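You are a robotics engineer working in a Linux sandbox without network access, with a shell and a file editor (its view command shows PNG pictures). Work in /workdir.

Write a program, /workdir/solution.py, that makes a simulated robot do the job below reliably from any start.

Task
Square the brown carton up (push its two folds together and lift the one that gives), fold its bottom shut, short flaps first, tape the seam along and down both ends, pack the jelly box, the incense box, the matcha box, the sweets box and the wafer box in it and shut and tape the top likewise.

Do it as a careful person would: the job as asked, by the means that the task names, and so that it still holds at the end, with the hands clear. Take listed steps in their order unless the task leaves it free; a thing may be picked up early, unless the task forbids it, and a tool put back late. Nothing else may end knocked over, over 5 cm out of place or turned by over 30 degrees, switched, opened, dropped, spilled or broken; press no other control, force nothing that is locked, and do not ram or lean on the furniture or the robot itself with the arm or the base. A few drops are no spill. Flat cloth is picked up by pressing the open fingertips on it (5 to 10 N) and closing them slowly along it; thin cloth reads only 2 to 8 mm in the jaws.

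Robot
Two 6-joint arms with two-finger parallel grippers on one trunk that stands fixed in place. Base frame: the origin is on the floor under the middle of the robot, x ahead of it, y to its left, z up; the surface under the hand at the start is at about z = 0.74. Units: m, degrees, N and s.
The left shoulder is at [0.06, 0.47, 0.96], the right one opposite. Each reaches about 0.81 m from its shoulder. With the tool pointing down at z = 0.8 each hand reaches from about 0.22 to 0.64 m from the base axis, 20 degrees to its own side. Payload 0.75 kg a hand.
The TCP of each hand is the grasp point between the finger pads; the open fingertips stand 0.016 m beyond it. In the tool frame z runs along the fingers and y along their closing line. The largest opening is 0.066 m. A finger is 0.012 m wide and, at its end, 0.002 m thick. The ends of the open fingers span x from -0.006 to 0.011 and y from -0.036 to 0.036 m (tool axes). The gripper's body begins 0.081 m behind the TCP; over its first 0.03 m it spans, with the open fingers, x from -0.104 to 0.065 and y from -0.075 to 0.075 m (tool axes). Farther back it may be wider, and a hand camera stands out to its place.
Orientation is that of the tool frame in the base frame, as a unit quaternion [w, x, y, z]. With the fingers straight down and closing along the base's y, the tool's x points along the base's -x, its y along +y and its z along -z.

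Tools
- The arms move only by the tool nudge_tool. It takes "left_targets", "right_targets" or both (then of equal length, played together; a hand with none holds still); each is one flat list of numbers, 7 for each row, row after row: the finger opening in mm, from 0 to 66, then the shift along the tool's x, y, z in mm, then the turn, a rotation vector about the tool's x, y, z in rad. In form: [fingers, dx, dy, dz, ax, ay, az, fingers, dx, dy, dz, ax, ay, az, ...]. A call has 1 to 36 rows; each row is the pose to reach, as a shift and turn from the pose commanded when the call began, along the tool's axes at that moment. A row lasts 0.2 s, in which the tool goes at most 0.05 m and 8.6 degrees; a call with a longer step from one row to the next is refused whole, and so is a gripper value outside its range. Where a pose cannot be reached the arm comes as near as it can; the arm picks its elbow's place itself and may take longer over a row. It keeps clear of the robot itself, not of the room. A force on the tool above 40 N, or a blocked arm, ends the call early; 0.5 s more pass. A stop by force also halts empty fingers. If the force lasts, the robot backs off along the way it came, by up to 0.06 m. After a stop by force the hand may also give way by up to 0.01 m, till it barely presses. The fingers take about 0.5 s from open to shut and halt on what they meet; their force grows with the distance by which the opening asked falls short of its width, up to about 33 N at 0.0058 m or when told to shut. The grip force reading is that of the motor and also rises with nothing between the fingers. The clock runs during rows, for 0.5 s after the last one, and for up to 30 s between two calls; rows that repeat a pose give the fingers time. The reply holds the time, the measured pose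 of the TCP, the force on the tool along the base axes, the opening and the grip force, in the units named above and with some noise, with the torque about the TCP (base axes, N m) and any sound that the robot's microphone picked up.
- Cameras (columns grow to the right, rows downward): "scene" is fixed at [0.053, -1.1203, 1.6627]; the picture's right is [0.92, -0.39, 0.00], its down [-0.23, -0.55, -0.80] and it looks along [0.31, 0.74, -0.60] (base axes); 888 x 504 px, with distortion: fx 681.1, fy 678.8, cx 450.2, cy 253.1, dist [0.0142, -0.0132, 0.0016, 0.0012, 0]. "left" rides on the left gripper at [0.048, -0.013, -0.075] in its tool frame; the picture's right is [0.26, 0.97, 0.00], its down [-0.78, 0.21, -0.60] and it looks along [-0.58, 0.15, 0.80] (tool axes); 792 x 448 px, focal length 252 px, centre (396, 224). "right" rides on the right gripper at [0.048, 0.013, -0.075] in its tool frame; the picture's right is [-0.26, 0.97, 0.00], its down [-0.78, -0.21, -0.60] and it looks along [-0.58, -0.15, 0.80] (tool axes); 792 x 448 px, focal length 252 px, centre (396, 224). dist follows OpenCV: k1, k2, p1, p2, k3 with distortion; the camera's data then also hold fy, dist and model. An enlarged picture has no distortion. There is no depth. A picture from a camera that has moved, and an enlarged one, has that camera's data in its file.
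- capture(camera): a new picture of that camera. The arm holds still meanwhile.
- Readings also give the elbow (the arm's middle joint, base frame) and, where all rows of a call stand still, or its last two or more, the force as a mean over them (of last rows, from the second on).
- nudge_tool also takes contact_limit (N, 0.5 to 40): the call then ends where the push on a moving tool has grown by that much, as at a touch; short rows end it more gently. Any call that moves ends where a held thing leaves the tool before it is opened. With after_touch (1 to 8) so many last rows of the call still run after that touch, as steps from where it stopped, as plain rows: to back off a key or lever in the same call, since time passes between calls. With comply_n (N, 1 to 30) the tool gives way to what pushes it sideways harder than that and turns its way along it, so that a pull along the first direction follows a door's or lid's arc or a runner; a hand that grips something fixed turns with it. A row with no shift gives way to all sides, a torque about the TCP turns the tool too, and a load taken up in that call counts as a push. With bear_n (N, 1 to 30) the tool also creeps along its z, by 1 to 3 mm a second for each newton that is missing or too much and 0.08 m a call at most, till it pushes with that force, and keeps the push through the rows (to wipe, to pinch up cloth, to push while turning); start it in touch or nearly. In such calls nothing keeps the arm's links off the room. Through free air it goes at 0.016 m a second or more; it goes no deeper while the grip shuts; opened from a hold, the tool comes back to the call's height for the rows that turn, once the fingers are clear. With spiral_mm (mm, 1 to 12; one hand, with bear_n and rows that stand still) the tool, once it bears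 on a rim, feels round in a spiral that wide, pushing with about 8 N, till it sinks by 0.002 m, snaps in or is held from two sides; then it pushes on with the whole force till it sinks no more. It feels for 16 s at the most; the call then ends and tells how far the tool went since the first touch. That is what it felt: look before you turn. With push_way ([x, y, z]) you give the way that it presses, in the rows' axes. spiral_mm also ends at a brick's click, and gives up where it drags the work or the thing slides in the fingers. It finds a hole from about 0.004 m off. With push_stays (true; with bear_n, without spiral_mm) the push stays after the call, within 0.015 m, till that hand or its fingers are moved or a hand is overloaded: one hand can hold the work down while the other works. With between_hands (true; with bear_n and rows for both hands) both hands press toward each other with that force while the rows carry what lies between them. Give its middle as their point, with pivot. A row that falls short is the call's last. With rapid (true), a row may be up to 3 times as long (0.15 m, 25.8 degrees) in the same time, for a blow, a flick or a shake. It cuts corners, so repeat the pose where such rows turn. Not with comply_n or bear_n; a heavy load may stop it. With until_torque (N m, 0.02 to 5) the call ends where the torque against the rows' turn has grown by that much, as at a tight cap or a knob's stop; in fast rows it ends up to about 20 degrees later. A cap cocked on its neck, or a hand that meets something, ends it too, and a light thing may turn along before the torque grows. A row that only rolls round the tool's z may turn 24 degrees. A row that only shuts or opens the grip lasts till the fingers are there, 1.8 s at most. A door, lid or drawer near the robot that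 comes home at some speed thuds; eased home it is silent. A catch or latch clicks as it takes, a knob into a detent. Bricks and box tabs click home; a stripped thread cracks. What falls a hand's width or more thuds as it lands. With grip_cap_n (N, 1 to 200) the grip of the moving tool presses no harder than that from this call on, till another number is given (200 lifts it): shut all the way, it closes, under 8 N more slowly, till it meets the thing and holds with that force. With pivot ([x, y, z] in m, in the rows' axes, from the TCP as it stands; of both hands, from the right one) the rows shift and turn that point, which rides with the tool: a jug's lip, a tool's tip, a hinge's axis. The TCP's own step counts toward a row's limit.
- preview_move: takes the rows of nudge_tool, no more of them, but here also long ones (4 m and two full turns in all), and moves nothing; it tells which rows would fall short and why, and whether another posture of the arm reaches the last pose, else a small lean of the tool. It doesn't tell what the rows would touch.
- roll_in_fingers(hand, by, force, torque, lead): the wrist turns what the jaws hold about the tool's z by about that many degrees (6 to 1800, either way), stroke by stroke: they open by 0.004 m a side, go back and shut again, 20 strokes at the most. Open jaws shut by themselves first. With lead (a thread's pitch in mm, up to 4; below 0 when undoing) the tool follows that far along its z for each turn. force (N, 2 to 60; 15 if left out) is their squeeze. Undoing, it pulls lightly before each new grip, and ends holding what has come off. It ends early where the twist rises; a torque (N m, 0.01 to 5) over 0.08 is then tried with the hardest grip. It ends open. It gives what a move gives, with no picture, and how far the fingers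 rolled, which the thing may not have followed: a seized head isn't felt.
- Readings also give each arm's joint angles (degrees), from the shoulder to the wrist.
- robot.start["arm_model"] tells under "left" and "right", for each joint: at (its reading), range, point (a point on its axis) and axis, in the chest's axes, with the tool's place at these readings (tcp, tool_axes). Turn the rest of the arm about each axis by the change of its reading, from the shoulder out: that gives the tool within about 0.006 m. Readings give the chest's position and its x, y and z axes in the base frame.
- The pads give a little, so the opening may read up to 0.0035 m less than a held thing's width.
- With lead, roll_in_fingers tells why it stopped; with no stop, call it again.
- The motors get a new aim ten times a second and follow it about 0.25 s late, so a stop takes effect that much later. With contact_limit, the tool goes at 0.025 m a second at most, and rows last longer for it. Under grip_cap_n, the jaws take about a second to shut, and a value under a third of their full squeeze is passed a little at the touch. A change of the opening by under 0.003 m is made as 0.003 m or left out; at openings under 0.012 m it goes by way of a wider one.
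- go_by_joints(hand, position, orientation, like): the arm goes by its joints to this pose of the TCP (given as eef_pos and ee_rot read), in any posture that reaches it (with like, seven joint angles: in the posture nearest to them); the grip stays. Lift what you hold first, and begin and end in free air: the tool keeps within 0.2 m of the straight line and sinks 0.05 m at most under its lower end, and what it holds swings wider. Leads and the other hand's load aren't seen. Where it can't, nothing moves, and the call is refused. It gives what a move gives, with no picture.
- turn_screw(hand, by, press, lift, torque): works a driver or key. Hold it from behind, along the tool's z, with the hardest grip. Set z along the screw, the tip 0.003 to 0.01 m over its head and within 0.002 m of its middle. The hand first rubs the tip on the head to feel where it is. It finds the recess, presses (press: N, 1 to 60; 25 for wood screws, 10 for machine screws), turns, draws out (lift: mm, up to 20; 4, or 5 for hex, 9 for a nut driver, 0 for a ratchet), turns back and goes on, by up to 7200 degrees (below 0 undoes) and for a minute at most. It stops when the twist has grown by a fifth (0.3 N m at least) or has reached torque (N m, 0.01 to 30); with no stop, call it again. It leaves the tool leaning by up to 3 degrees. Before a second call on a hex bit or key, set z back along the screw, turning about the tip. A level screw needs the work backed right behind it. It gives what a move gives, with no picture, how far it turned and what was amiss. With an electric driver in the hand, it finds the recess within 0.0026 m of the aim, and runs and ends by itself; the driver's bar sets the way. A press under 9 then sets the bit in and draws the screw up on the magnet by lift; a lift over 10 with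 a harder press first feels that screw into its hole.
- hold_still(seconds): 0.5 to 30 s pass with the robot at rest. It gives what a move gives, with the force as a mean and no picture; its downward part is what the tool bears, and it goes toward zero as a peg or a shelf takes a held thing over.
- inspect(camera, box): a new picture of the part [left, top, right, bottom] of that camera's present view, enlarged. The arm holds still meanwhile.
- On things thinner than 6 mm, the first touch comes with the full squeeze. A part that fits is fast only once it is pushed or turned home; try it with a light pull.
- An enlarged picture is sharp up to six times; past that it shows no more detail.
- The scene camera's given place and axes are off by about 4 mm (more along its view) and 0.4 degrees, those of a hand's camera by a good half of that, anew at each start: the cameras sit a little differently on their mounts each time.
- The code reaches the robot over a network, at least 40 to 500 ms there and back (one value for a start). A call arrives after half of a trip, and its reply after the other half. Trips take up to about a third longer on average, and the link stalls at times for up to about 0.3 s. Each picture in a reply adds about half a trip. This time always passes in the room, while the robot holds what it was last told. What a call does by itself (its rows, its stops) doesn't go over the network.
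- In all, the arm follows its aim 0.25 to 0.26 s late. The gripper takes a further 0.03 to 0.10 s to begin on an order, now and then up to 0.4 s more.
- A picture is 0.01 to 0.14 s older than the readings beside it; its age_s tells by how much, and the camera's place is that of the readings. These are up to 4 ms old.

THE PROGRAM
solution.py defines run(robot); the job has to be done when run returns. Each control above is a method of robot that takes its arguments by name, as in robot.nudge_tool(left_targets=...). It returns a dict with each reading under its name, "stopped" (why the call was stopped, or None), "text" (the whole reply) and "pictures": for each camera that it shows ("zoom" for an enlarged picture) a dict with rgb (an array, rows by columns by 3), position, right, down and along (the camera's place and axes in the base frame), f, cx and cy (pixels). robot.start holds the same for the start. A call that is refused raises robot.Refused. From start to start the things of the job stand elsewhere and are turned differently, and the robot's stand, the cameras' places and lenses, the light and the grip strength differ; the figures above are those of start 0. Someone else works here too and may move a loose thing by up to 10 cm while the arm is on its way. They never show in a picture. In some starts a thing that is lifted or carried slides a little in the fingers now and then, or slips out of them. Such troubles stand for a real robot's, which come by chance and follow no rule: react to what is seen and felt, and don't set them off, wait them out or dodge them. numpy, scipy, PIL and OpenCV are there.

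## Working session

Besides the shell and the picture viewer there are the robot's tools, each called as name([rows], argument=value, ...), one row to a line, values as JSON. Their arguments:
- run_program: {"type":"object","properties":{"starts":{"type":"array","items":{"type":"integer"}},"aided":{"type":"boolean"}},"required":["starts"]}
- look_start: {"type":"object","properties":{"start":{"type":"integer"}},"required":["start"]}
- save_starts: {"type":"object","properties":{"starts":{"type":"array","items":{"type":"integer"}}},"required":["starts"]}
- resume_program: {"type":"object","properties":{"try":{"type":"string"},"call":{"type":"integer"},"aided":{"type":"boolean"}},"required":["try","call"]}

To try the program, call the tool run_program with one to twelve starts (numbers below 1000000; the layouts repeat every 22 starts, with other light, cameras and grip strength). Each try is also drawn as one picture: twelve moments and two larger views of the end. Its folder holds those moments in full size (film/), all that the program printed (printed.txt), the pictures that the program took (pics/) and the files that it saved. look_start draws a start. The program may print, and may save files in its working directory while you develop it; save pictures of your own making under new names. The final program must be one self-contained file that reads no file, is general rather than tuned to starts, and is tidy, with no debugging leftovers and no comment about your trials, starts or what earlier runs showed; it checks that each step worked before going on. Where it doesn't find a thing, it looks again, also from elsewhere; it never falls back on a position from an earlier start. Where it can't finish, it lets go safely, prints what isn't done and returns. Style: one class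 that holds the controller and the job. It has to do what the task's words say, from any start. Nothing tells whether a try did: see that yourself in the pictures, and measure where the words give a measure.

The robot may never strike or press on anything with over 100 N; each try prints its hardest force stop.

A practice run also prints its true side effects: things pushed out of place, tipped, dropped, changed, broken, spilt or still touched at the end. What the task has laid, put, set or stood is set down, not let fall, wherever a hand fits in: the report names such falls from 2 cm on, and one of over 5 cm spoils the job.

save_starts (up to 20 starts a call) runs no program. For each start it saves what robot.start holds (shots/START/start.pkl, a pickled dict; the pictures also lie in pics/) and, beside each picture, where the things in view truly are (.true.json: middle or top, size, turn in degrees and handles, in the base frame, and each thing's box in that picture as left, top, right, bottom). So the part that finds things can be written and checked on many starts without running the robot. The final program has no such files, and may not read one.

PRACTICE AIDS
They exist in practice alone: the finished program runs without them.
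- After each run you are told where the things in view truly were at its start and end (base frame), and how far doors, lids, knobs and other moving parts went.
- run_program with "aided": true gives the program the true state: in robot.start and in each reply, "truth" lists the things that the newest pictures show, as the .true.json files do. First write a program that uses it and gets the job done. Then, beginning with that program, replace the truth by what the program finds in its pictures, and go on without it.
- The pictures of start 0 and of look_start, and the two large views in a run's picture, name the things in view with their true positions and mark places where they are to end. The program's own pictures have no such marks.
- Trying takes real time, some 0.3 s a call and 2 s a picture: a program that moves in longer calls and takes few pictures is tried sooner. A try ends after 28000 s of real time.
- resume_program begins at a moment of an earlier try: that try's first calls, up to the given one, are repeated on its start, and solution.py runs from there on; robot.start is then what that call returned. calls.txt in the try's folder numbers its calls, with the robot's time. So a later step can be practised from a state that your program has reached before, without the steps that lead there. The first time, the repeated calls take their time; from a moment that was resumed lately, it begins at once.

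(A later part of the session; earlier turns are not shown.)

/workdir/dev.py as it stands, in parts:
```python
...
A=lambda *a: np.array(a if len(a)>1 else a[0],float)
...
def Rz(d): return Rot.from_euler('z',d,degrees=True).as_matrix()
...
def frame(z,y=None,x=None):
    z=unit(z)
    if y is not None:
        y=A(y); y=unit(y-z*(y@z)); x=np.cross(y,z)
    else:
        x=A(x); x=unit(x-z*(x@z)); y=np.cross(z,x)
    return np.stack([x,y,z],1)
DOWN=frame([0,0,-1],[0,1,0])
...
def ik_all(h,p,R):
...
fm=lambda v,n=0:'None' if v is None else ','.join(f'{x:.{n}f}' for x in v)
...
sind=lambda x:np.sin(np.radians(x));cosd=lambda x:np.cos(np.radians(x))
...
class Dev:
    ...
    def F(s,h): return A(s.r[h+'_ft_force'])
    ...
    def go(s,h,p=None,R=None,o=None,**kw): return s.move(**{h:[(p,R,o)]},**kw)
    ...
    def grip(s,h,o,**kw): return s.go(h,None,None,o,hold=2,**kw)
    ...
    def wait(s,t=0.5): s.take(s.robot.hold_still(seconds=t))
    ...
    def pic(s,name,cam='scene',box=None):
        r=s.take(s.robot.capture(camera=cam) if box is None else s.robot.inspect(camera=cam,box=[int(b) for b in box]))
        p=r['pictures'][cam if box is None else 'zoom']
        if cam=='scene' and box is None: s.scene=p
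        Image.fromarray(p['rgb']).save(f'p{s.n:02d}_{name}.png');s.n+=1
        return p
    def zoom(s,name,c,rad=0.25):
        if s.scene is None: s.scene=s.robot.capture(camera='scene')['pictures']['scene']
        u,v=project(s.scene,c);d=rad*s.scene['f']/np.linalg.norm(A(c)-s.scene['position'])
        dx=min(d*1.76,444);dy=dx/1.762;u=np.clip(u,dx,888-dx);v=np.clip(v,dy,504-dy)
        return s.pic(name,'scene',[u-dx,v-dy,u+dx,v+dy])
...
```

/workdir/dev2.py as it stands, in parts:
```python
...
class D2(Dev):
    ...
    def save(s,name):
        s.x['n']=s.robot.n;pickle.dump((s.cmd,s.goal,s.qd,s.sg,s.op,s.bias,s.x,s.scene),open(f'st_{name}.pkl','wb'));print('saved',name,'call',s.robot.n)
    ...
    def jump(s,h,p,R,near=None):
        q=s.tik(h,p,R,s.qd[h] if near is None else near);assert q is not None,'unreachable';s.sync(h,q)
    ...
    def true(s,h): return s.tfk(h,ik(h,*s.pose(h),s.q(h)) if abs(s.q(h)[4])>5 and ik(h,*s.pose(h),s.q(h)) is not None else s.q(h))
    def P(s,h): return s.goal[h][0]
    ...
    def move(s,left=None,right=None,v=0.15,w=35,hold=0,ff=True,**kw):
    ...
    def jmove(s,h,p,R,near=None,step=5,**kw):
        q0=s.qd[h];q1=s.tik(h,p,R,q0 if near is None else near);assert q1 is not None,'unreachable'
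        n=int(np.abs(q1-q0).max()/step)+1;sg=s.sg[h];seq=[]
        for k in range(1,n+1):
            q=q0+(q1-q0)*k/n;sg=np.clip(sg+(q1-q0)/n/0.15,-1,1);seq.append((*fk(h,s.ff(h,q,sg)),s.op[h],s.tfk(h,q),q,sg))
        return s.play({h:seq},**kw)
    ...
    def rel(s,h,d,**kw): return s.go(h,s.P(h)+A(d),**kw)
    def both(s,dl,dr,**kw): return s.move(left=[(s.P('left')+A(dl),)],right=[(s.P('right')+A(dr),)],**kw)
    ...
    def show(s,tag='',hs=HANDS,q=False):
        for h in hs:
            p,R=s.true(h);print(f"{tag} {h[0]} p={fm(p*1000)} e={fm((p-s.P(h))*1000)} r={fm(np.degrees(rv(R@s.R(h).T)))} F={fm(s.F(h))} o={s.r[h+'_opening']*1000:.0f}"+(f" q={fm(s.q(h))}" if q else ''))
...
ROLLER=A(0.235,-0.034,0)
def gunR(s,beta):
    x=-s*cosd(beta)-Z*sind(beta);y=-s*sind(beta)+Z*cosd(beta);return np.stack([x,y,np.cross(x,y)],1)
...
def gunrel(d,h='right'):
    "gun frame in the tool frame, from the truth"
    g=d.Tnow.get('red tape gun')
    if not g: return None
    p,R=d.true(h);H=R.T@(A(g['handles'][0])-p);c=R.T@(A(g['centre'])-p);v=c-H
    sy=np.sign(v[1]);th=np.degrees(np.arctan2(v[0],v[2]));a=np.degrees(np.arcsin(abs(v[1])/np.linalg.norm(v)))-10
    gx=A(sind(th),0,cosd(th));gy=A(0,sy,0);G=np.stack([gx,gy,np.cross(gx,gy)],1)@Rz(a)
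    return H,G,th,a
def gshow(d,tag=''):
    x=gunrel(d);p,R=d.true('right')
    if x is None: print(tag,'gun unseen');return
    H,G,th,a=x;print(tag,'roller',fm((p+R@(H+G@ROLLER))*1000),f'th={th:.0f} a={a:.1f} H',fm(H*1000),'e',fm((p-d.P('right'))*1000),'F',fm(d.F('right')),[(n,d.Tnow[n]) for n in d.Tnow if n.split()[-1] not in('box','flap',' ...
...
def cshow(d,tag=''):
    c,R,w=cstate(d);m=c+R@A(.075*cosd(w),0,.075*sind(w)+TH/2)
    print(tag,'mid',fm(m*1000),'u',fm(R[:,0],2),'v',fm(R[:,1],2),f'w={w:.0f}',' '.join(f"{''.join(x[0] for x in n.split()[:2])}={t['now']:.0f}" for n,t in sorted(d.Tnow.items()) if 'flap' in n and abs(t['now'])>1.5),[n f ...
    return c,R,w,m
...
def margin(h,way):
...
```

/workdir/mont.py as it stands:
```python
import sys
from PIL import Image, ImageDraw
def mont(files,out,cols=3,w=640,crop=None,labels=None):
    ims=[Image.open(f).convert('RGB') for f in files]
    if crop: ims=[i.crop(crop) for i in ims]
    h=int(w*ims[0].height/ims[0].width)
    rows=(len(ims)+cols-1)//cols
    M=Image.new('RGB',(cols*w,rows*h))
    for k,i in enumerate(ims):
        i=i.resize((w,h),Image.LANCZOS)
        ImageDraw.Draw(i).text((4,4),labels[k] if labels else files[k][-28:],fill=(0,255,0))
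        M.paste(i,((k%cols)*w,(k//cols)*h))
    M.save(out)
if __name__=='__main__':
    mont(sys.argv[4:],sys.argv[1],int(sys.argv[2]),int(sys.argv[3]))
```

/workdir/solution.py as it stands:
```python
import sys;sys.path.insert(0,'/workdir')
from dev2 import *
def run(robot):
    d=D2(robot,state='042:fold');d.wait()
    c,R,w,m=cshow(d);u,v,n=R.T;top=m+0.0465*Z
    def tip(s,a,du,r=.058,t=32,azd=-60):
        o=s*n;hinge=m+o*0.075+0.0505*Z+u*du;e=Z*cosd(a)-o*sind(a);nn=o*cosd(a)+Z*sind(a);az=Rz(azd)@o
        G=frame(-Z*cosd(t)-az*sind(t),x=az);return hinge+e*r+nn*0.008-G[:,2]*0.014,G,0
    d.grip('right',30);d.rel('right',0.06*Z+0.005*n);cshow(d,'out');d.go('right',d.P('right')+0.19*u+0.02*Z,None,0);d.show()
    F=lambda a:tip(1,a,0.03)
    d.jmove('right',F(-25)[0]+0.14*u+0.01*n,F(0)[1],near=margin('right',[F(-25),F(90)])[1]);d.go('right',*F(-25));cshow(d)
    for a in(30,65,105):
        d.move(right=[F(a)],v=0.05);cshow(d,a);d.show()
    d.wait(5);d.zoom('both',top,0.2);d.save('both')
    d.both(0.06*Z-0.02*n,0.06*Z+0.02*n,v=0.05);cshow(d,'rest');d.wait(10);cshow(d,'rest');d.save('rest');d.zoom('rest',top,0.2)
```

View /workdir/v/a.png

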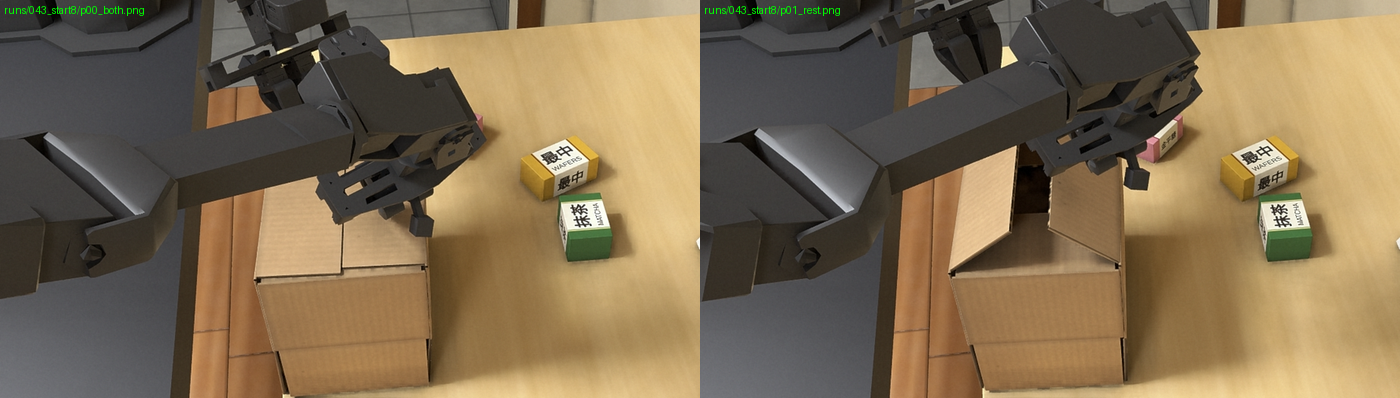

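```bash
cd /workdir
ls runs/01[1-6]*/p[0-9]*.png | tr '\n' ' '; cat runs/013_start8/solution.py; cat runs/016_start8/solution.py
```

```text
runs/011_start8/p00_a.png runs/011_start8/p01_b.png runs/011_start8/p02_end.png runs/012_start8/p00_lift.png runs/012_start8/p01_up.png runs/012_start8/p02_press.png runs/012_start8/p03_drag.png runs/012_start8/p04_drag.png runs/012_start8/p05_off.png runs/013_start8/p00_inl.png runs/013_start8/p01_inl.png runs/013_start8/p02_deep.png runs/013_start8/p03_deep.png runs/013_start8/p04_up.png runs/013_start8/p05_up.png runs/015_start8/p00_press.png runs/015_start8/p01_drag.png runs/015_start8/p02_drag.png runs/015_start8/p03_off.png runs/016_start8/p00_press.png runs/016_start8/p01_off.png runs/016_start8/p02_press.png runs/016_start8/p03_off.png runs/016_start8/p04_press.png runs/016_start8/p05_off.png import sys;sys.path.insert(0,'/workdir')
from dev2 import *
def gpose(d):
    g=d.T['red tape gun'];return A(g['handles'][0]),Rz(g['yaw'])
def GR(th,up=False): return frame([cosd(th),0,-sind(th)],[0,-1 if up else 1,0])
def run(robot):
    d=D2(robot)
    d.go('left',[0.3,0.3,1.05])
    d.go('right',[0.42,-0.55,0.92],DOWN)
    for name,th,up,gp in(('inl',28,False,A(0.003,0,-0.002)),('deep',90,False,A(0.055,0,-0.008)),('up',44,True,A(0.035,0,-0.004))):
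        H,G=gpose(d);R=G@GR(th,up);p=H+G@gp
        d.jump('right',p+0.13*Z,R);d.move(right=[(p+0.04*Z,),(p,)],hold=1,v=0.1);d.show(name,['right'],1)
        d.grip('right',0);d.wait(1);gun(d,'grip');d.pic(name,'right')
        d.rel('right',0.08*Z,v=0.06);gun(d,'lift');d.wait(5);gun(d,'5s');d.show('lift',['right']);d.pic(name,'right');d.save(name)
        d.go('right',p+0.004*Z,v=0.05);d.grip('right',66);d.rel('right',0.12*Z)
import sys;sys.path.insert(0,'/workdir')
from dev2 import *
def run(robot):
    d=D2(robot,state='015:near')
    d.wait();H,G,th,a=gunrel(d);G=G@Rz(-a)
    s=A(-1,0,0)
    def T(p,beta):
        R=gunR(s,beta)@G.T;return (p-R@(H+G@ROLLER),R)
    p0=A(0.335,-0.25,0.7525+0.012)
    d.move(right=[T(p0+0.03*Z,60)])
    for b,dz in((100,0.012),(125,0.012),(140,0.012)):
        d.move(right=[T(p0+0.03*Z,b)],w=20);d.move(right=[T(p0-dz*Z,b)],v=0.03);d.wait(1);gshow(d,b)
        d.zoom('press',p0,0.08)
        d.move(right=[T(p0-dz*Z+0.03*s,b)],v=0.03);gshow(d,b)
        d.move(right=[T(p0+0.03*Z+0.04*s,b)],v=0.04);gshow(d,'off');d.zoom('off',p0,0.08)
    d.carton()
```

```bash
cd /workdir && python3 -c "
from mont import mont
mont(['runs/016_start8/p00_press.png','runs/016_start8/p04_press.png','runs/015_start8/p03_off.png','runs/013_start8/p05_up.png'],'v/a.png',2,800)"
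```

```text
(no output)
```

View /workdir/v/a.png

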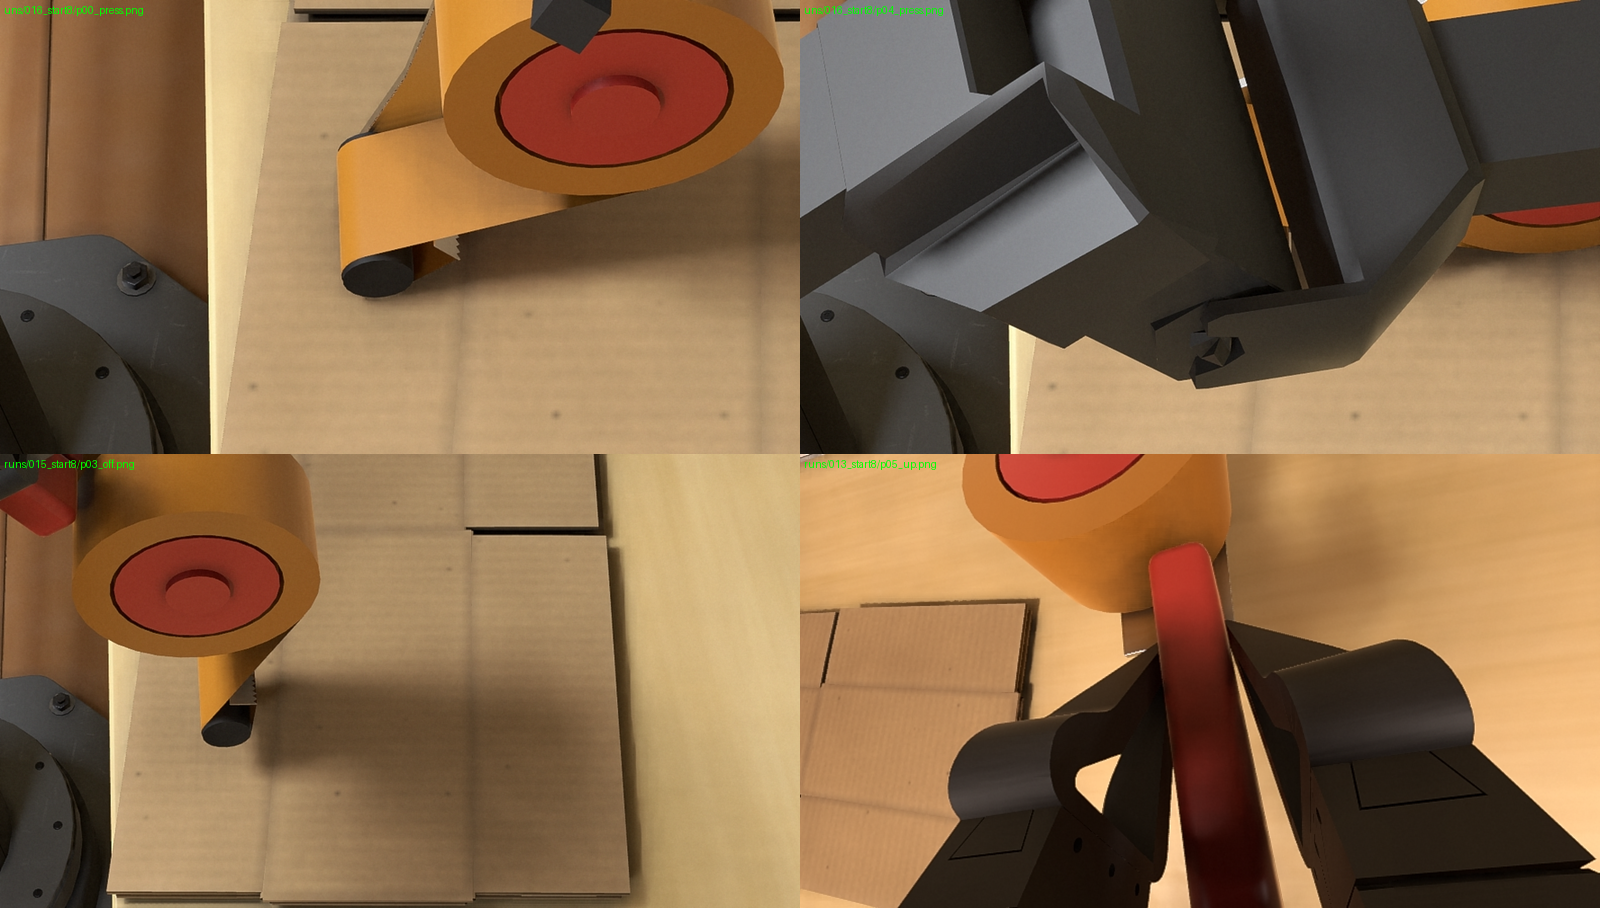

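```bash
cd /workdir && cat > solution.py <<'E'
import sys;sys.path.insert(0,'/workdir')
from dev2 import *
def run(robot):
    d=D2(robot,state='043:rest');d.wait()
    c,R,w,m=cshow(d);u,v,n=R.T;top=m+0.054*Z
    d.both(-0.05*u+0.02*Z,0.15*u+0.01*Z)
    G=frame(-Z*cosd(35)+u*sind(35),x=-u);tp=lambda z:top-0.05*u+z*Z-G[:,2]*0.014
    d.op['left']=66;d.jmove('left',tp(0.06),G,near=margin('left',[(tp(0.06),G),(tp(0),G)])[1]);d.go('left',tp(0.02),v=0.05);cshow(d);d.go('left',tp(-0.012),v=0.05);cshow(d);d.show(q=1)
    d.op['right']=66;d.jmove('right',A(0.42,-0.5,0.98),DOWN,near=A(0,0,90,0,80,0))
    g=d.T['red tape gun'];H,Gg=A(g['handles'][0]),Rz(g['yaw']);Rr=Gg@frame([cosd(44),0,-sind(44)],[0,-1,0]);p=H+Gg@A(0.035,0,-0.004)
    d.jump('right',p+0.13*Z,Rr);d.move(right=[(p+0.04*Z,),(p,)],hold=1,v=0.1,grip_cap_n=200);d.grip('right',0);d.wait(1)
    d.rel('right',0.08*Z,v=0.06);d.rel('right',0.1*Z);d.wait(1);gshow(d,'up');d.show(q=1);d.save('gun');d.zoom('gun',H+Gg@A(0.17,0,0.18),0.1)
    H,G,th,a=gunrel(d);G=G@Rz(-a);s=-u
    def T(p,beta):
        R=gunR(s,beta)@G.T;return (p-R@(H+G@ROLLER),R)
    p0=top+u*(0.1135+0.012)-0.06*Z
    way=[T(p0+0.05*u,95),T(p0,95),T(p0+0.075*Z,95),T(p0+0.075*Z-0.12*u,80)];mg,q=margin('right',way);print(mg,q)
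    d.jmove('right',*T(p0+0.08*u+0.03*Z,95),near=q,step=4);d.move(right=[T(p0+0.02*u,95)]);gshow(d,'near');print(fm(p0*1000));d.show(q=1);cshow(d);d.save('near');d.zoom('near',top,0.25)
E
```

```text
(no output)
```

resume_program(try="043_start8", call=105, aided=true)

```text
start 8: the program crashed; ended at 244 s after 6 calls; force stops 0; side effects: gift carton back bottom is still touched; gift carton front bottom is still touched; picture: runs/044_start8/film.png
truly, at the start (base frame, m): brown carton middle [0.426, -0.128, 0.742], turned -98.0 degrees; jelly box middle [0.347, 0.07, 0.756], turned -83.0 degrees; brown carton inside top [0.382, -0.122, 0.818], turned -98.0 degrees; incense box middle [0.429, 0.1, 0.754], turned -92.0 degrees; matcha box middle [0.618, 0.038, 0.759], turned 87.0 degrees; sweets box middle [0.495, 0.241, 0.756], turned -131.0 degrees; wafer box middle [0.618, 0.15, 0.758], turned 24.0 degrees; brown carton left bottom flap middle [0.347, -0.081, 0.748], turned to 0.0 degrees (shut 90.0, open 0.0); brown carton front bottom flap middle [0.338, -0.116, 0.742], turned to 0.0 degrees (shut 90.0, open 0.0); brown carton left wall middle [0.431, -0.094, 0.748], turned to 2.0 degrees (shut 90.0, open 0.0); brown carton back bottom flap middle [0.316, -0.264, 0.751], turned to 0.0 degrees (shut 90.0, open 0.0); brown carton back wall middle [0.404, -0.277, 0.751], turned to 178.0 degrees (shut 90.0, open 0.0); brown carton right bottom flap middle [0.315, -0.299, 0.744], turned to -0.0 degrees (shut 90.0, open 0.0); brown carton left top flap middle [0.515, -0.106, 0.748], turned to 0.0 degrees (shut 90.0, open 0.0); brown carton front top flap middle [0.514, -0.141, 0.742], turned to 0.0 degrees (shut 90.0, open 0.0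); brown carton right wall middle [0.399, -0.312, 0.744], turned to 2.0 degrees (shut 90.0, open 0.0)
truly, at the end (base frame, m): brown carton middle [0.274, -0.028, 0.866], turned -95.0 degrees; jelly box middle [0.332, 0.251, 0.756], turned -90.0 degrees; brown carton inside top [0.35, -0.035, 0.911], turned -95.0 degrees; incense box middle [0.412, 0.27, 0.754], turned -90.0 degrees; matcha box middle [0.625, 0.04, 0.759], turned 88.0 degrees; sweets box middle [0.495, 0.241, 0.756], turned -131.0 degrees; wafer box middle [0.618, 0.15, 0.758], turned 24.0 degrees; brown carton left bottom flap middle [0.358, 0.039, 0.913], turned to 90.0 degrees (shut 90.0, open 0.0); brown carton back bottom flap middle [0.389, -0.037, 0.918], turned to 88.4 degrees (shut 90.0, open 0.0); brown carton front bottom flap middle [0.312, -0.032, 0.917], turned to 90.3 degrees (shut 90.0, open 0.0); brown carton left wall middle [0.361, 0.077, 0.866], turned to 90.8 degrees (shut 90.0, open 0.0); brown carton back wall middle [0.427, -0.04, 0.866], turned to 89.2 degrees (shut 90.0, open 0.0); brown carton right bottom flap middle [0.343, -0.107, 0.913], turned to 90.0 degrees (shut 90.0, open 0.0); brown carton left top flap middle [0.361, 0.077, 0.782], turned to 0.1 degrees (shut 90.0, open 0.0); brown carton right wall middle [0.34, -0.145, 0.866], turned to 90.8 degrees (shut 90.0, open 0.0); brown carton back top flap middle [0.426, -0.04, 0.778], turned to 1.4 degrees (shut 90.0, open 0.0)
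truly, parts that move: brown carton left bottom flap turns from 90 (shut) to 0 (open) degrees: 0 at the start, 0 to 99.7 on the way, 90 at the end; brown carton front bottom flap turns from 90 (shut) to 0 (open) degrees: 0 at the start, 0 to 90.8 on the way, 90.3 at the end; brown carton left wall turns from 90 (shut) to 0 (open) degrees: 2 at the start, 2 to 92.4 on the way, 90.8 at the end; brown carton back bottom flap turns from 90 (shut) to 0 (open) degrees: 0 at the start, 0 to 90.3 on the way, 88.4 at the end; brown carton back wall turns from 90 (shut) to 0 (open) degrees: 178 at the start, 87.6 to 178 on the way, 89.2 at the end; brown carton right bottom flap turns from 90 (shut) to 0 (open) degrees: -0 at the start, -0 to 99.2 on the way, 90 at the end; brown carton left top flap turns from 90 (shut) to 0 (open) degrees: 0 at the start, 0 to 0.1 on the way, 0.1 at the end; brown carton front top flap turns from 90 (shut) to 0 (open) degrees: 0 at the start, -1.7 to 0.7 on the way, 0.3 at the end
 mid 350,-34,866 u -0.09,-1.00,0.00 v 0.00,-0.00,-1.00 w=91 bb=52 bt=2 fb=53 lb=88 rb=88 
 mid 350,-34,866 u -0.09,-1.00,-0.00 v 0.00,0.00,-1.00 w=91 bb=62 fb=64 lb=88 rb=88 
 mid 350,-34,866 u -0.09,-1.00,-0.00 v -0.00,0.00,-1.00 w=91 bb=88 fb=90 lb=90 rb=90 
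 l p=360,22,938 e=4,-3,18 r=-2,-1,0 F=3,-0,17 o=65 q=47,24,88,35,49,-68
 r p=387,-222,990 e=-1,-0,-1 r=-0,0,0 F=10,4,0 o=0 q=21,12,94,36,81,-105
Traceback (most recent call last):
  File "solution.py", line 10, in run
    g=d.T['red tape gun'];H,Gg=A(g['handles'][0]),Rz(g['yaw']);Rr=Gg@frame([cosd(44),0,-sind(44)],[0,-1,0]);p=H+Gg@A(0.035,0,-0.004)
      ~~~^^^^^^^^^^^^^^^^
KeyError: 'red tape gun'
```

```bash
cd /workdir && ./vw 2 700
```

```text
Traceback (most recent call last):
  File "/workdir/./vw", line 9, in <module>
    mont(f,'/workdir/v/a.png',int(sys.argv[1]),int(sys.argv[2]));print(r,len(f))
    ~~~~^^^^^^^^^^^^^^^^^^^^^^^^^^^^^^^^^^^^^^^^^^^^^^^^^^^^^^^^
  File "/workdir/mont.py", line 6, in mont
    h=int(w*ims[0].height/ims[0].width)
            ~~~^^^
IndexError: list index out of range
```

View /workdir/v/a.png

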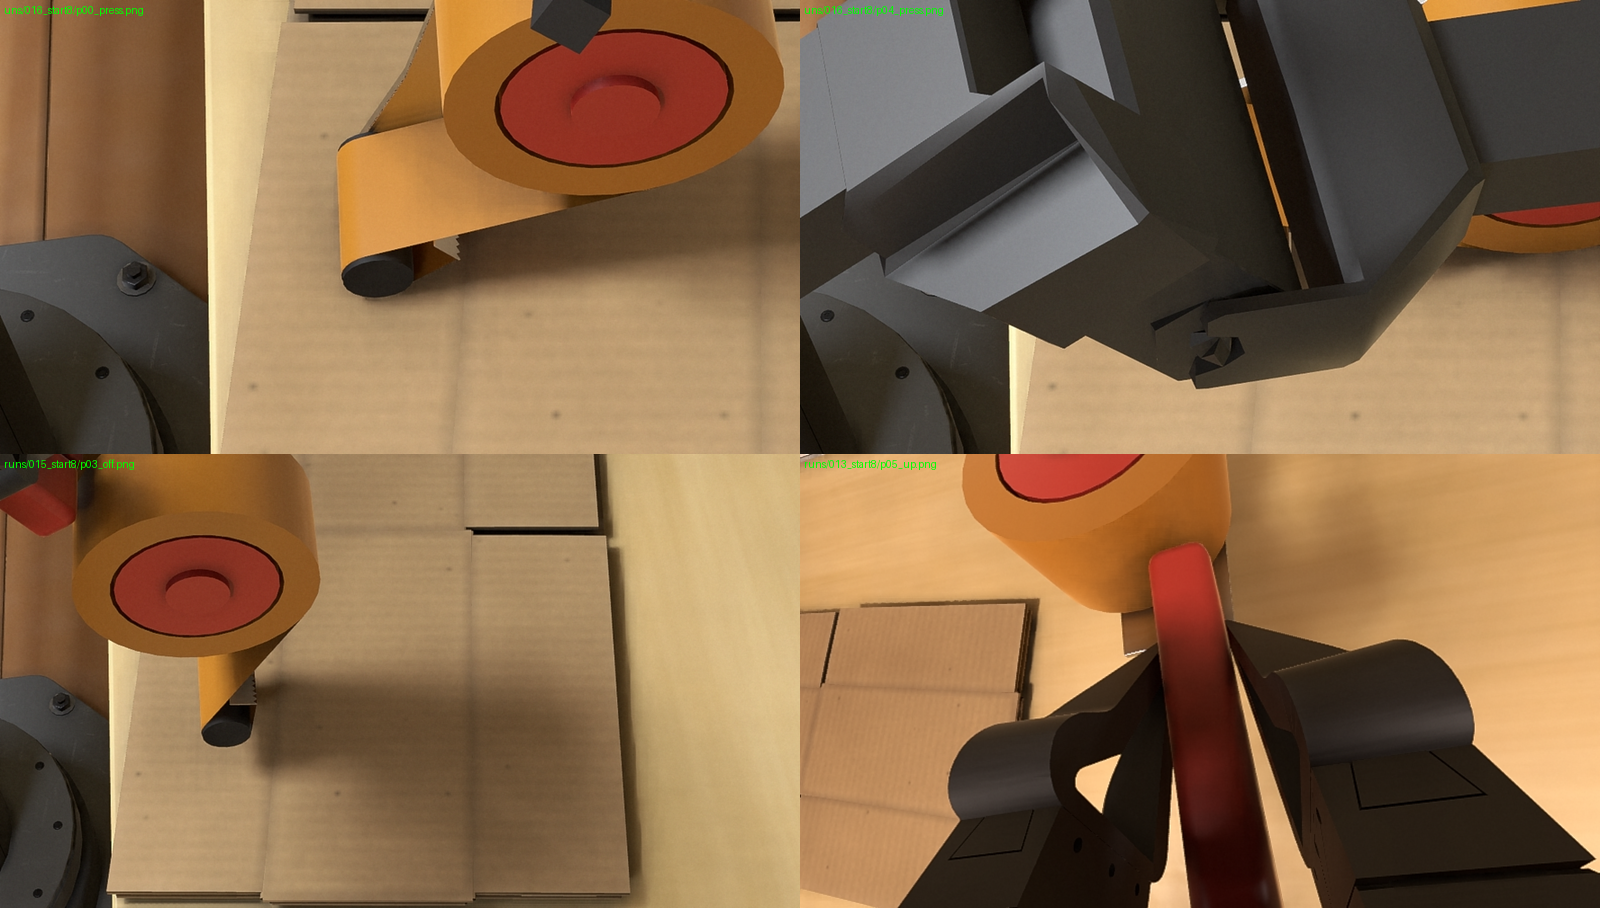

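```bash
cd /workdir && python3 - <<'E'
s=open('solution.py').read()
s=s.replace("g=d.T['red tape gun'];H,Gg=A(g['handles'][0]),Rz(g['yaw'])","H,Gg=A(0.3962,-0.5576,0.769),Rz(5)")
s=s.replace("d.wait(1);gshow(d,'up')","d.pic('up','right');d.wait(1);gshow(d,'up')").replace("d.zoom('gun',H+Gg@A(0.17,0,0.18),0.1)","")
s=s.replace("gshow(d,'near');","d.pic('near');d.wait();gshow(d,'near');").replace(";d.zoom('near',top,0.25)","")
open('solution.py','w').write(s)
s=open('vw').read()
s=s.replace("mont(f,","if not f: f=[r+'/film.png']\nmont(f,")
open('vw','w').write(s)
E
```

```text
(no output)
```

resume_program(try="043_start8", call=105, aided=true)

```text
start 8: the program ran to its end; ended at 268 s after 18 calls; force stops 0; side effects: gift carton back bottom is still touched; gift carton front bottom is still touched; gift gun is still touched; picture: runs/045_start8/film.png
truly, at the start (base frame, m): brown carton middle [0.426, -0.128, 0.742], turned -98.0 degrees; jelly box middle [0.347, 0.07, 0.756], turned -83.0 degrees; brown carton inside top [0.382, -0.122, 0.818], turned -98.0 degrees; incense box middle [0.429, 0.1, 0.754], turned -92.0 degrees; matcha box middle [0.618, 0.038, 0.759], turned 87.0 degrees; sweets box middle [0.495, 0.241, 0.756], turned -131.0 degrees; wafer box middle [0.618, 0.15, 0.758], turned 24.0 degrees; brown carton left bottom flap middle [0.347, -0.081, 0.748], turned to 0.0 degrees (shut 90.0, open 0.0); brown carton front bottom flap middle [0.338, -0.116, 0.742], turned to 0.0 degrees (shut 90.0, open 0.0); brown carton left wall middle [0.431, -0.094, 0.748], turned to 2.0 degrees (shut 90.0, open 0.0); brown carton back bottom flap middle [0.316, -0.264, 0.751], turned to 0.0 degrees (shut 90.0, open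 0.0); brown carton back wall middle [0.404, -0.277, 0.751], turned to 178.0 degrees (shut 90.0, open 0.0); brown carton right bottom flap middle [0.315, -0.299, 0.744], turned to -0.0 degrees (shut 90.0, open 0.0); brown carton left top flap middle [0.515, -0.106, 0.748], turned to 0.0 degrees (shut 90.0, open 0.0); brown carton front top flap middle [0.514, -0.141, 0.742], turned to 0.0 degrees (shut 90.0, open 0.0); brown carton right wall middle [0.399, -0.312, 0.744], turned to 2.0 degrees (shut 90.0, open 0.0)
truly, at the end (base frame, m): brown carton middle [0.274, -0.028, 0.866], turned -95.0 degrees; jelly box middle [0.332, 0.251, 0.756], turned -90.0 degrees; brown carton inside top [0.351, -0.036, 0.911], turned -95.0 degrees; incense box middle [0.412, 0.27, 0.754], turned -90.0 degrees; matcha box middle [0.625, 0.04, 0.759], turned 88.0 degrees; sweets box middle [0.495, 0.241, 0.756], turned -131.0 degrees; wafer box middle [0.618, 0.15, 0.758], turned 24.0 degrees; brown carton left bottom flap middle [0.358, 0.039, 0.913], turned to 90.0 degrees (shut 90.0, open 0.0); brown carton back bottom flap middle [0.389, -0.037, 0.918], turned to 88.4 degrees (shut 90.0, open 0.0); brown carton front bottom flap middle [0.312, -0.032, 0.917], turned to 90.3 degrees (shut 90.0, open 0.0); red tape gun middle [0.327, -0.246, 0.988], turned 91.0 degrees; brown carton left wall middle [0.361, 0.077, 0.866], turned to 90.9 degrees (shut 90.0, open 0.0); brown carton back wall middle [0.427, -0.04, 0.866], turned to 89.1 degrees (shut 90.0, open 0.0); brown carton right bottom flap middle [0.343, -0.108, 0.913], turned to 90.0 degrees (shut 90.0, open 0.0); brown carton left top flap middle [0.361, 0.077, 0.782], turned to 0.1 degrees (shut 90.0, open 0.0); brown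 carton right wall middle [0.34, -0.146, 0.866], turned to 90.9 degrees (shut 90.0, open 0.0)
truly, parts that move: brown carton left bottom flap turns from 90 (shut) to 0 (open) degrees: 0 at the start, 0 to 90 on the way, 90 at the end; brown carton front bottom flap turns from 90 (shut) to 0 (open) degrees: 0 at the start, 0 to 90.3 on the way, 90.3 at the end; brown carton left wall turns from 90 (shut) to 0 (open) degrees: 2 at the start, 2 to 90.9 on the way, 90.9 at the end; brown carton back bottom flap turns from 90 (shut) to 0 (open) degrees: 0 at the start, 0 to 88.4 on the way, 88.4 at the end; brown carton back wall turns from 90 (shut) to 0 (open) degrees: 178 at the start, 89.1 to 178 on the way, 89.1 at the end; brown carton right bottom flap turns from 90 (shut) to 0 (open) degrees: -0 at the start, -0 to 90 on the way, 90 at the end; brown carton left top flap turns from 90 (shut) to 0 (open) degrees: 0 at the start, 0 to 0.1 on the way, 0.1 at the end; brown carton front top flap turns from 90 (shut) to 0 (open) degrees: 0 at the start, 0 to 0.6 on the way, 0 at the end
 mid 350,-34,867 u -0.09,-1.00,0.00 v 0.00,-0.00,-1.00 w=91 bb=52 bt=2 fb=53 lb=88 rb=88 
 mid 350,-34,866 u -0.09,-1.00,-0.00 v 0.00,0.00,-1.00 w=91 bb=61 fb=63 lb=88 rb=88 
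 mid 350,-34,866 u -0.09,-1.00,0.00 v -0.00,0.00,-1.00 w=91 bb=88 fb=90 lb=90 rb=90 
 l p=360,22,938 e=5,-2,18 r=-2,-1,0 F=3,-0,17 o=65 q=47,24,88,35,49,-69
 r p=387,-223,990 e=-1,-1,-1 r=-0,1,0 F=10,4,0 o=0 q=20,12,94,36,81,-105
up roller 632,-569,921 th=39 a=0.7 H -18,1,-29 e -2,0,-7 F 2,1,-11 []
 l p=361,22,938 e=5,-2,18 r=-2,-1,1 F=1,2,16 o=65 q=47,24,88,36,48,-69
 r p=429,-555,938 e=-2,0,-7 r=-0,1,0 F=2,1,-11 o=22 q=-26,-9,138,68,23,96
saved gun call 119
11.72217395717525 [ 54.53   -19.1133 118.7144 -35.9873  60.1308  74.3654]
near roller 333,-186,851 th=39 a=0.6 H -13,-3,-29 e -0,-0,-6 F -5,-9,-7 []
339,-159,861
 l p=361,22,938 e=5,-2,18 r=-2,-1,1 F=1,2,16 o=65 q=47,24,88,36,48,-69
 r p=336,-232,1052 e=-0,-0,-6 r=-0,0,-0 F=-5,-9,-7 o=22 q=56,-15,116,-33,60,78
 mid 350,-34,866 u -0.09,-1.00,-0.00 v -0.00,0.00,-1.00 w=91 bb=88 fb=90 lb=90 rb=90 
saved near call 123
```

```bash
cd /workdir && ./vw 2 700
```

```text
/workdir/runs/045_start8 2
```

View /workdir/v/a.png

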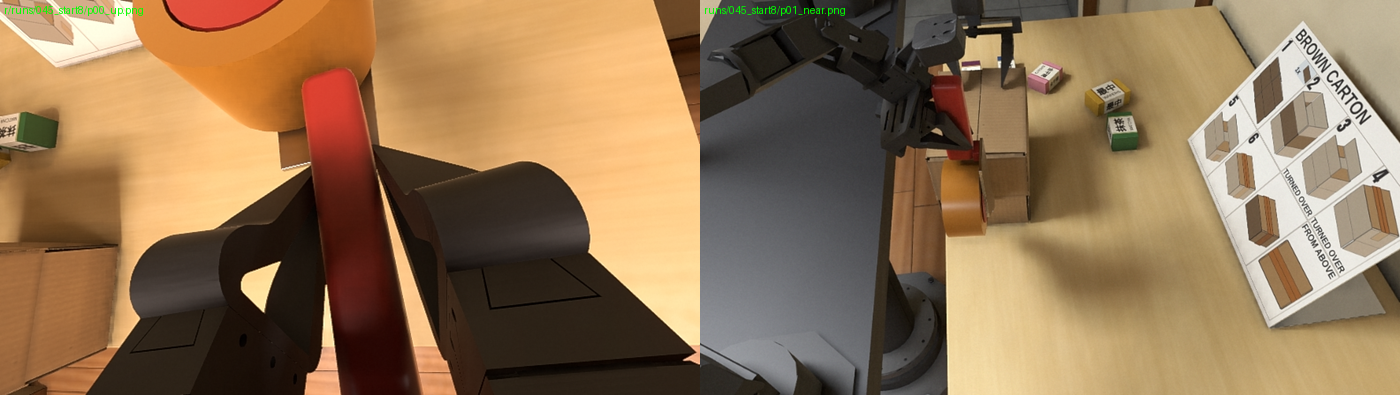

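```bash
cd /workdir
cat > solution.py <<'E'
import sys;sys.path.insert(0,'/workdir')
from dev2 import *
def run(robot):
    d=D2(robot,state='045:near');d.wait()
    c,R,w,m=cshow(d);u,v,n=R.T;top=m+0.054*Z
    H,G,th,a=gunrel(d);G=G@Rz(-a);s=-u
    def T(du,dz,beta):
        R=gunR(s,beta)@G.T;return (top+u*du/1000+Z*(dz+6)/1000-R@(H+G@ROLLER),R)
    def sh(t):
        p,R=d.true('right');x=gunrel(d)
        r=p+R@(x[0]+x[1]@ROLLER)-top if x else np.zeros(3)
        print(t,'roller u,n,z',fm(A(r@u,r@n,r[2])*1000),f'a={x[3]:.1f}' if x else '','F',fm(d.F('right')),'e',fm((p-d.P('right'))*1000),[(k,d.Tnow[k]) for k in d.Tnow if k.split()[-1] not in('box','flap','wall','gun','inside','carton')])
    for P in((125,-55,95),(110,-55,95),(110,-30,95),(110,-5,95),(108,8,95),(95,6,92),(70,4,90),(30,4,85)):
        d.move(right=[T(*P)],v=0.03);sh(P)
    cshow(d);d.save('top');d.zoom('top',top+0.06*u,0.12);d.pic('top','left')
    d.move(right=[T(30,40,85)],v=0.03);sh('up');d.zoom('up',top+0.06*u,0.12);d.pic('up','left');print(d.r['text'][:1500])
E
```

```text
(no output)
```

resume_program(try="045_start8", call=123, aided=true)

```text
start 8: the program ran to its end; ended at 286 s after 14 calls; force stops 0; side effects: gift carton front bottom is still touched; gift gun is still touched; picture: runs/046_start8/film.png
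truly, at the start (base frame, m): brown carton middle [0.426, -0.128, 0.742], turned -98.0 degrees; jelly box middle [0.347, 0.07, 0.756], turned -83.0 degrees; brown carton inside top [0.382, -0.122, 0.818], turned -98.0 degrees; incense box middle [0.429, 0.1, 0.754], turned -92.0 degrees; matcha box middle [0.618, 0.038, 0.759], turned 87.0 degrees; sweets box middle [0.495, 0.241, 0.756], turned -131.0 degrees; wafer box middle [0.618, 0.15, 0.758], turned 24.0 degrees; brown carton left bottom flap middle [0.347, -0.081, 0.748], turned to 0.0 degrees (shut 90.0, open 0.0); brown carton front bottom flap middle [0.338, -0.116, 0.742], turned to 0.0 degrees (shut 90.0, open 0.0); brown carton left wall middle [0.431, -0.094, 0.748], turned to 2.0 degrees (shut 90.0, open 0.0); brown carton back bottom flap middle [0.316, -0.264, 0.751], turned to 0.0 degrees (shut 90.0, open 0.0); brown carton back wall middle [0.404, -0.277, 0.751], turned to 178.0 degrees (shut 90.0, open 0.0); brown carton right bottom flap middle [0.315, -0.299, 0.744], turned to -0.0 degrees (shut 90.0, open 0.0); brown carton left top flap middle [0.515, -0.106, 0.748], turned to 0.0 degrees (shut 90.0, open 0.0); brown carton front top flap middle [0.514, -0.141, 0.742], turned to 0.0 degrees (shut 90.0, open 0.0); brown carton right wall middle [0.399, -0.312, 0.744], turned to 2.0 degrees (shut 90.0, open 0.0)
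truly, at the end (base frame, m): brown carton middle [0.274, -0.028, 0.866], turned -95.0 degrees; brown carton inside top [0.35, -0.036, 0.911], turned -95.0 degrees; incense box middle [0.412, 0.27, 0.754], turned -90.0 degrees; matcha box middle [0.625, 0.04, 0.759], turned 88.0 degrees; sweets box middle [0.495, 0.241, 0.756], turned -131.0 degrees; wafer box middle [0.618, 0.15, 0.758], turned 24.0 degrees; brown carton left bottom flap middle [0.358, 0.039, 0.913], turned to 90.0 degrees (shut 90.0, open 0.0); brown carton back bottom flap middle [0.389, -0.037, 0.917], turned to 90.1 degrees (shut 90.0, open 0.0); brown carton front bottom flap middle [0.312, -0.032, 0.917], turned to 90.3 degrees (shut 90.0, open 0.0); red tape gun middle [0.343, -0.102, 1.107], turned -105.0 degrees; brown carton left wall middle [0.361, 0.077, 0.866], turned to 91.0 degrees (shut 90.0, open 0.0); brown carton back wall middle [0.427, -0.04, 0.866], turned to 89.0 degrees (shut 90.0, open 0.0); brown carton right bottom flap middle [0.343, -0.108, 0.913], turned to 90.0 degrees (shut 90.0, open 0.0); brown carton right wall middle [0.34, -0.146, 0.866], turned to 91.0 degrees (shut 90.0, open 0.0); brown carton back top flap middle [0.426, -0.04, 0.778], turned to 1.5 degrees (shut 90.0, open 0.0); brown carton front top flap middle [0.274, -0.028, 0.778], turned to 0.2 degrees (shut 90.0, open 0.0)
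truly, parts that move: brown carton left bottom flap turns from 90 (shut) to 0 (open) degrees: 0 at the start, 0 to 90 on the way, 90 at the end; brown carton front bottom flap turns from 90 (shut) to 0 (open) degrees: 0 at the start, 0 to 90.3 on the way, 90.3 at the end; brown carton left wall turns from 90 (shut) to 0 (open) degrees: 2 at the start, 2 to 91 on the way, 91 at the end; brown carton back bottom flap turns from 90 (shut) to 0 (open) degrees: 0 at the start, 0 to 90.1 on the way, 90.1 at the end; brown carton back wall turns from 90 (shut) to 0 (open) degrees: 178 at the start, 89 to 178 on the way, 89 at the end; brown carton right bottom flap turns from 90 (shut) to 0 (open) degrees: -0 at the start, -0 to 90 on the way, 90 at the end; brown carton left top flap turns from 90 (shut) to 0 (open) degrees: 0 at the start, 0 to 0.1 on the way, 0.1 at the end; brown carton front top flap turns from 90 (shut) to 0 (open) degrees: 0 at the start, 0 to 0.6 on the way, 0.2 at the end
 mid 351,-34,866 u -0.09,-1.00,-0.00 v 0.00,0.00,-1.00 w=91 bb=88 bt=2 fb=90 lb=90 rb=90 
(125, -55, 95) roller u,n,z 130,-2,-56 a=0.6 F -5,-10,-10 e -0,-1,-5 []
(110, -55, 95) roller u,n,z 127,-2,-58 a=1.6 F -6,-14,-10 e 1,-5,-7 []
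(110, -30, 95) roller u,n,z 127,-0,-37 a=1.7 F 1,-3,-14 e 1,-2,-9 []
   ! heard: rip
(110, -5, 95) roller u,n,z 127,-0,-12 a=1.7 F 0,-3,-12 e 1,-2,-10 []
(108, 8, 95) roller u,n,z 118,-4,7 a=2.5 F -5,-10,-12 e -1,0,-5 []
   ! heard: rip
(95, 6, 92) roller u,n,z 103,1,10 a=1.8 F -5,-10,-8 e 1,-2,-1 []
   ! heard: rip
(70, 4, 90) roller u,n,z 74,2,10 a=1.6 F -5,-13,-8 e 2,-1,0 []
   ! heard: rip
(30, 4, 85) roller u,n,z 34,1,10 a=1.4 F -7,-17,-12 e 0,-1,0 []
 mid 350,-34,866 u -0.09,-1.00,-0.00 v -0.00,0.00,-1.00 w=91 bb=90 fb=90 lb=90 rb=90 
saved top call 132
up roller u,n,z 34,-3,41 a=1.4 F -8,-20,-18 e -1,1,-5 []
clock: 285.5
left_eef_pos: [0.3597, 0.0226, 0.9349]
left_ee_rot: [0.208, 0.703, 0.641, -0.227]
left_ft_force: [0.5, 2.5, 15.1]
left_moment: [0.09, 0.41, -0.08]
left_opening: 0.0659
left_grip_force: 0.0
left_joint angles: [46.8, 23.9, 0.0, 88.4, 36.0, 48.2, -68.4]
left_elbow: [0.18, 0.3419, 1.21]
right_eef_pos: [0.3532, -0.0819, 1.1629]
right_ee_rot: [0.3, 0.039, 0.952, -0.042]
right_ft_force: [-8.1, -19.6, -18.1]
right_moment: [0.37, -0.07, 0.16]
right_opening: 0.0218
right_grip_force: 28.5
right_joint angles: [66.3, 21.9, 0.0, 46.6, -34.7, 100.0, 61.2]
right_elbow: [0.127, -0.3172, 1.2159]
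right joints allow a turn about the tool's z of: [110.0, -230.0]
chest position: [-0.0, -0.0001, 0.96]
chest axes: [[1.0, 0.0, 0.0001], [0.0, 1.0, 0.0], [-0.0001, 0.0, 1.0]]
stops so far: 2, the hardest at 41 N
```

```bash
cd /workdir && ./vw 2 700; head -12 runs/046*/printed.txt | cut -c1-200
```

```text
/workdir/runs/046_start8 4
 mid 351,-34,866 u -0.09,-1.00,-0.00 v 0.00,0.00,-1.00 w=91 bb=88 bt=2 fb=90 lb=90 rb=90 
(125, -55, 95) roller u,n,z 130,-2,-56 a=0.6 F -5,-10,-10 e -0,-1,-5 []
(110, -55, 95) roller u,n,z 127,-2,-58 a=1.6 F -6,-14,-10 e 1,-5,-7 []
(110, -30, 95) roller u,n,z 127,-0,-37 a=1.7 F 1,-3,-14 e 1,-2,-9 []
   ! heard: rip
(110, -5, 95) roller u,n,z 127,-0,-12 a=1.7 F 0,-3,-12 e 1,-2,-10 []
(108, 8, 95) roller u,n,z 118,-4,7 a=2.5 F -5,-10,-12 e -1,0,-5 []
   ! heard: rip
(95, 6, 92) roller u,n,z 103,1,10 a=1.8 F -5,-10,-8 e 1,-2,-1 []
   ! heard: rip
(70, 4, 90) roller u,n,z 74,2,10 a=1.6 F -5,-13,-8 e 2,-1,0 []
   ! heard: rip
```

View /workdir/v/a.png

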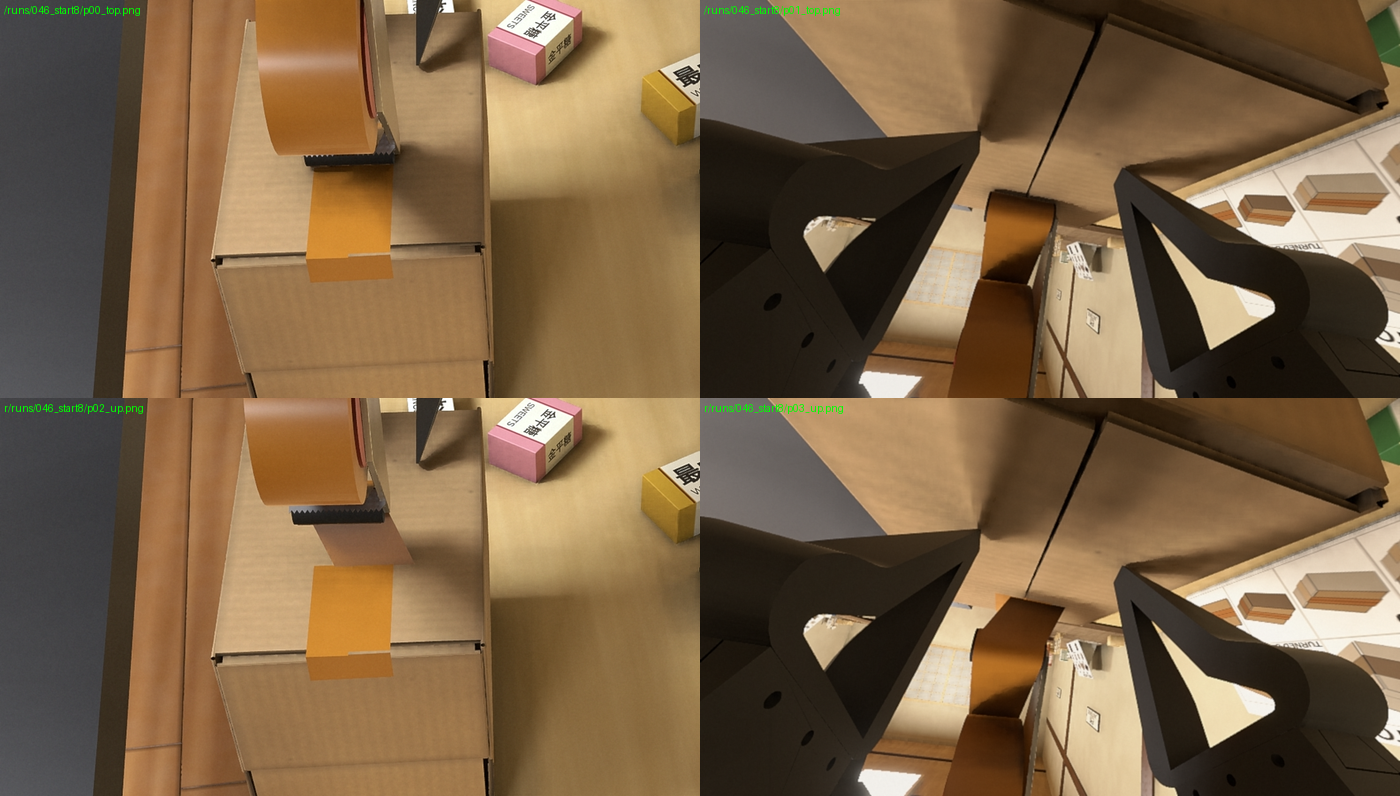

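```bash
cd /workdir
cat > t.py <<'E'
from dev2 import *
H=A(-.014,0,-.029);th=39;gx=A(sind(th),0,cosd(th));gy=A(0,-1,0);G=np.stack([gx,gy,np.cross(gx,gy)],1)
def T(p,s,beta):
    R=gunR(s,beta)@G.T;return (p-R@(H+G@ROLLER),R)
top=A(.35,-.034,.92);u=A(-.09,-1,0)
for b0,b1 in((60,45),(45,30),(75,45),(30,20)):
    way=[T(top+0.0*u+0.012*Z,u,b0),T(top+0.125*u+0.012*Z,u,b1),T(top+0.125*u-0.05*Z,u,b1),T(top+0.125*u-0.05*Z,u,60)]
    print(b0,b1,margin('right',way),[fm(ik_all('right',*w)[0]) if ik_all('right',*w) else None for w in way])
print(T(A(.333,-.186,.851),-u,95))
E
python3 t.py
```

```text
60 45 (np.float64(-6.926963447315487), array([  34.8869,   26.453 ,   52.4388, -131.1191, -110.9894,   43.4638])) ['35,26,52,49,111,-137', '11,5,93,49,112,-175', '11,8,102,46,104,177', '21,11,88,41,107,-161']
45 30 (np.float64(-6.902043856330209), array([  26.7709,   15.0043,   79.6803, -125.279 , -101.4774,   18.749 ])) ['27,15,80,55,101,-161', '1,6,105,53,112,163', '1,12,111,50,105,154', '21,11,88,41,107,-161']
75 45 (-99, None) [None, '11,5,93,49,112,-175', '11,8,102,46,104,177', '21,11,88,41,107,-161']
30 20 (np.float64(-7.655211995347912), array([  19.0002,   12.0826,   97.3826, -118.0568,  -98.8332,   -5.4962])) ['19,12,97,62,99,175', '-4,11,111,54,113,148', '-4,18,115,51,106,139', '21,11,88,41,107,-161']
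(array([ 0.3357, -0.2383,  1.0509]), array([[-0.7722,  0.0897,  0.6354],
       [ 0.1248,  0.9962,  0.0111],
       [-0.6269,  0.0872, -0.7742]]))
```

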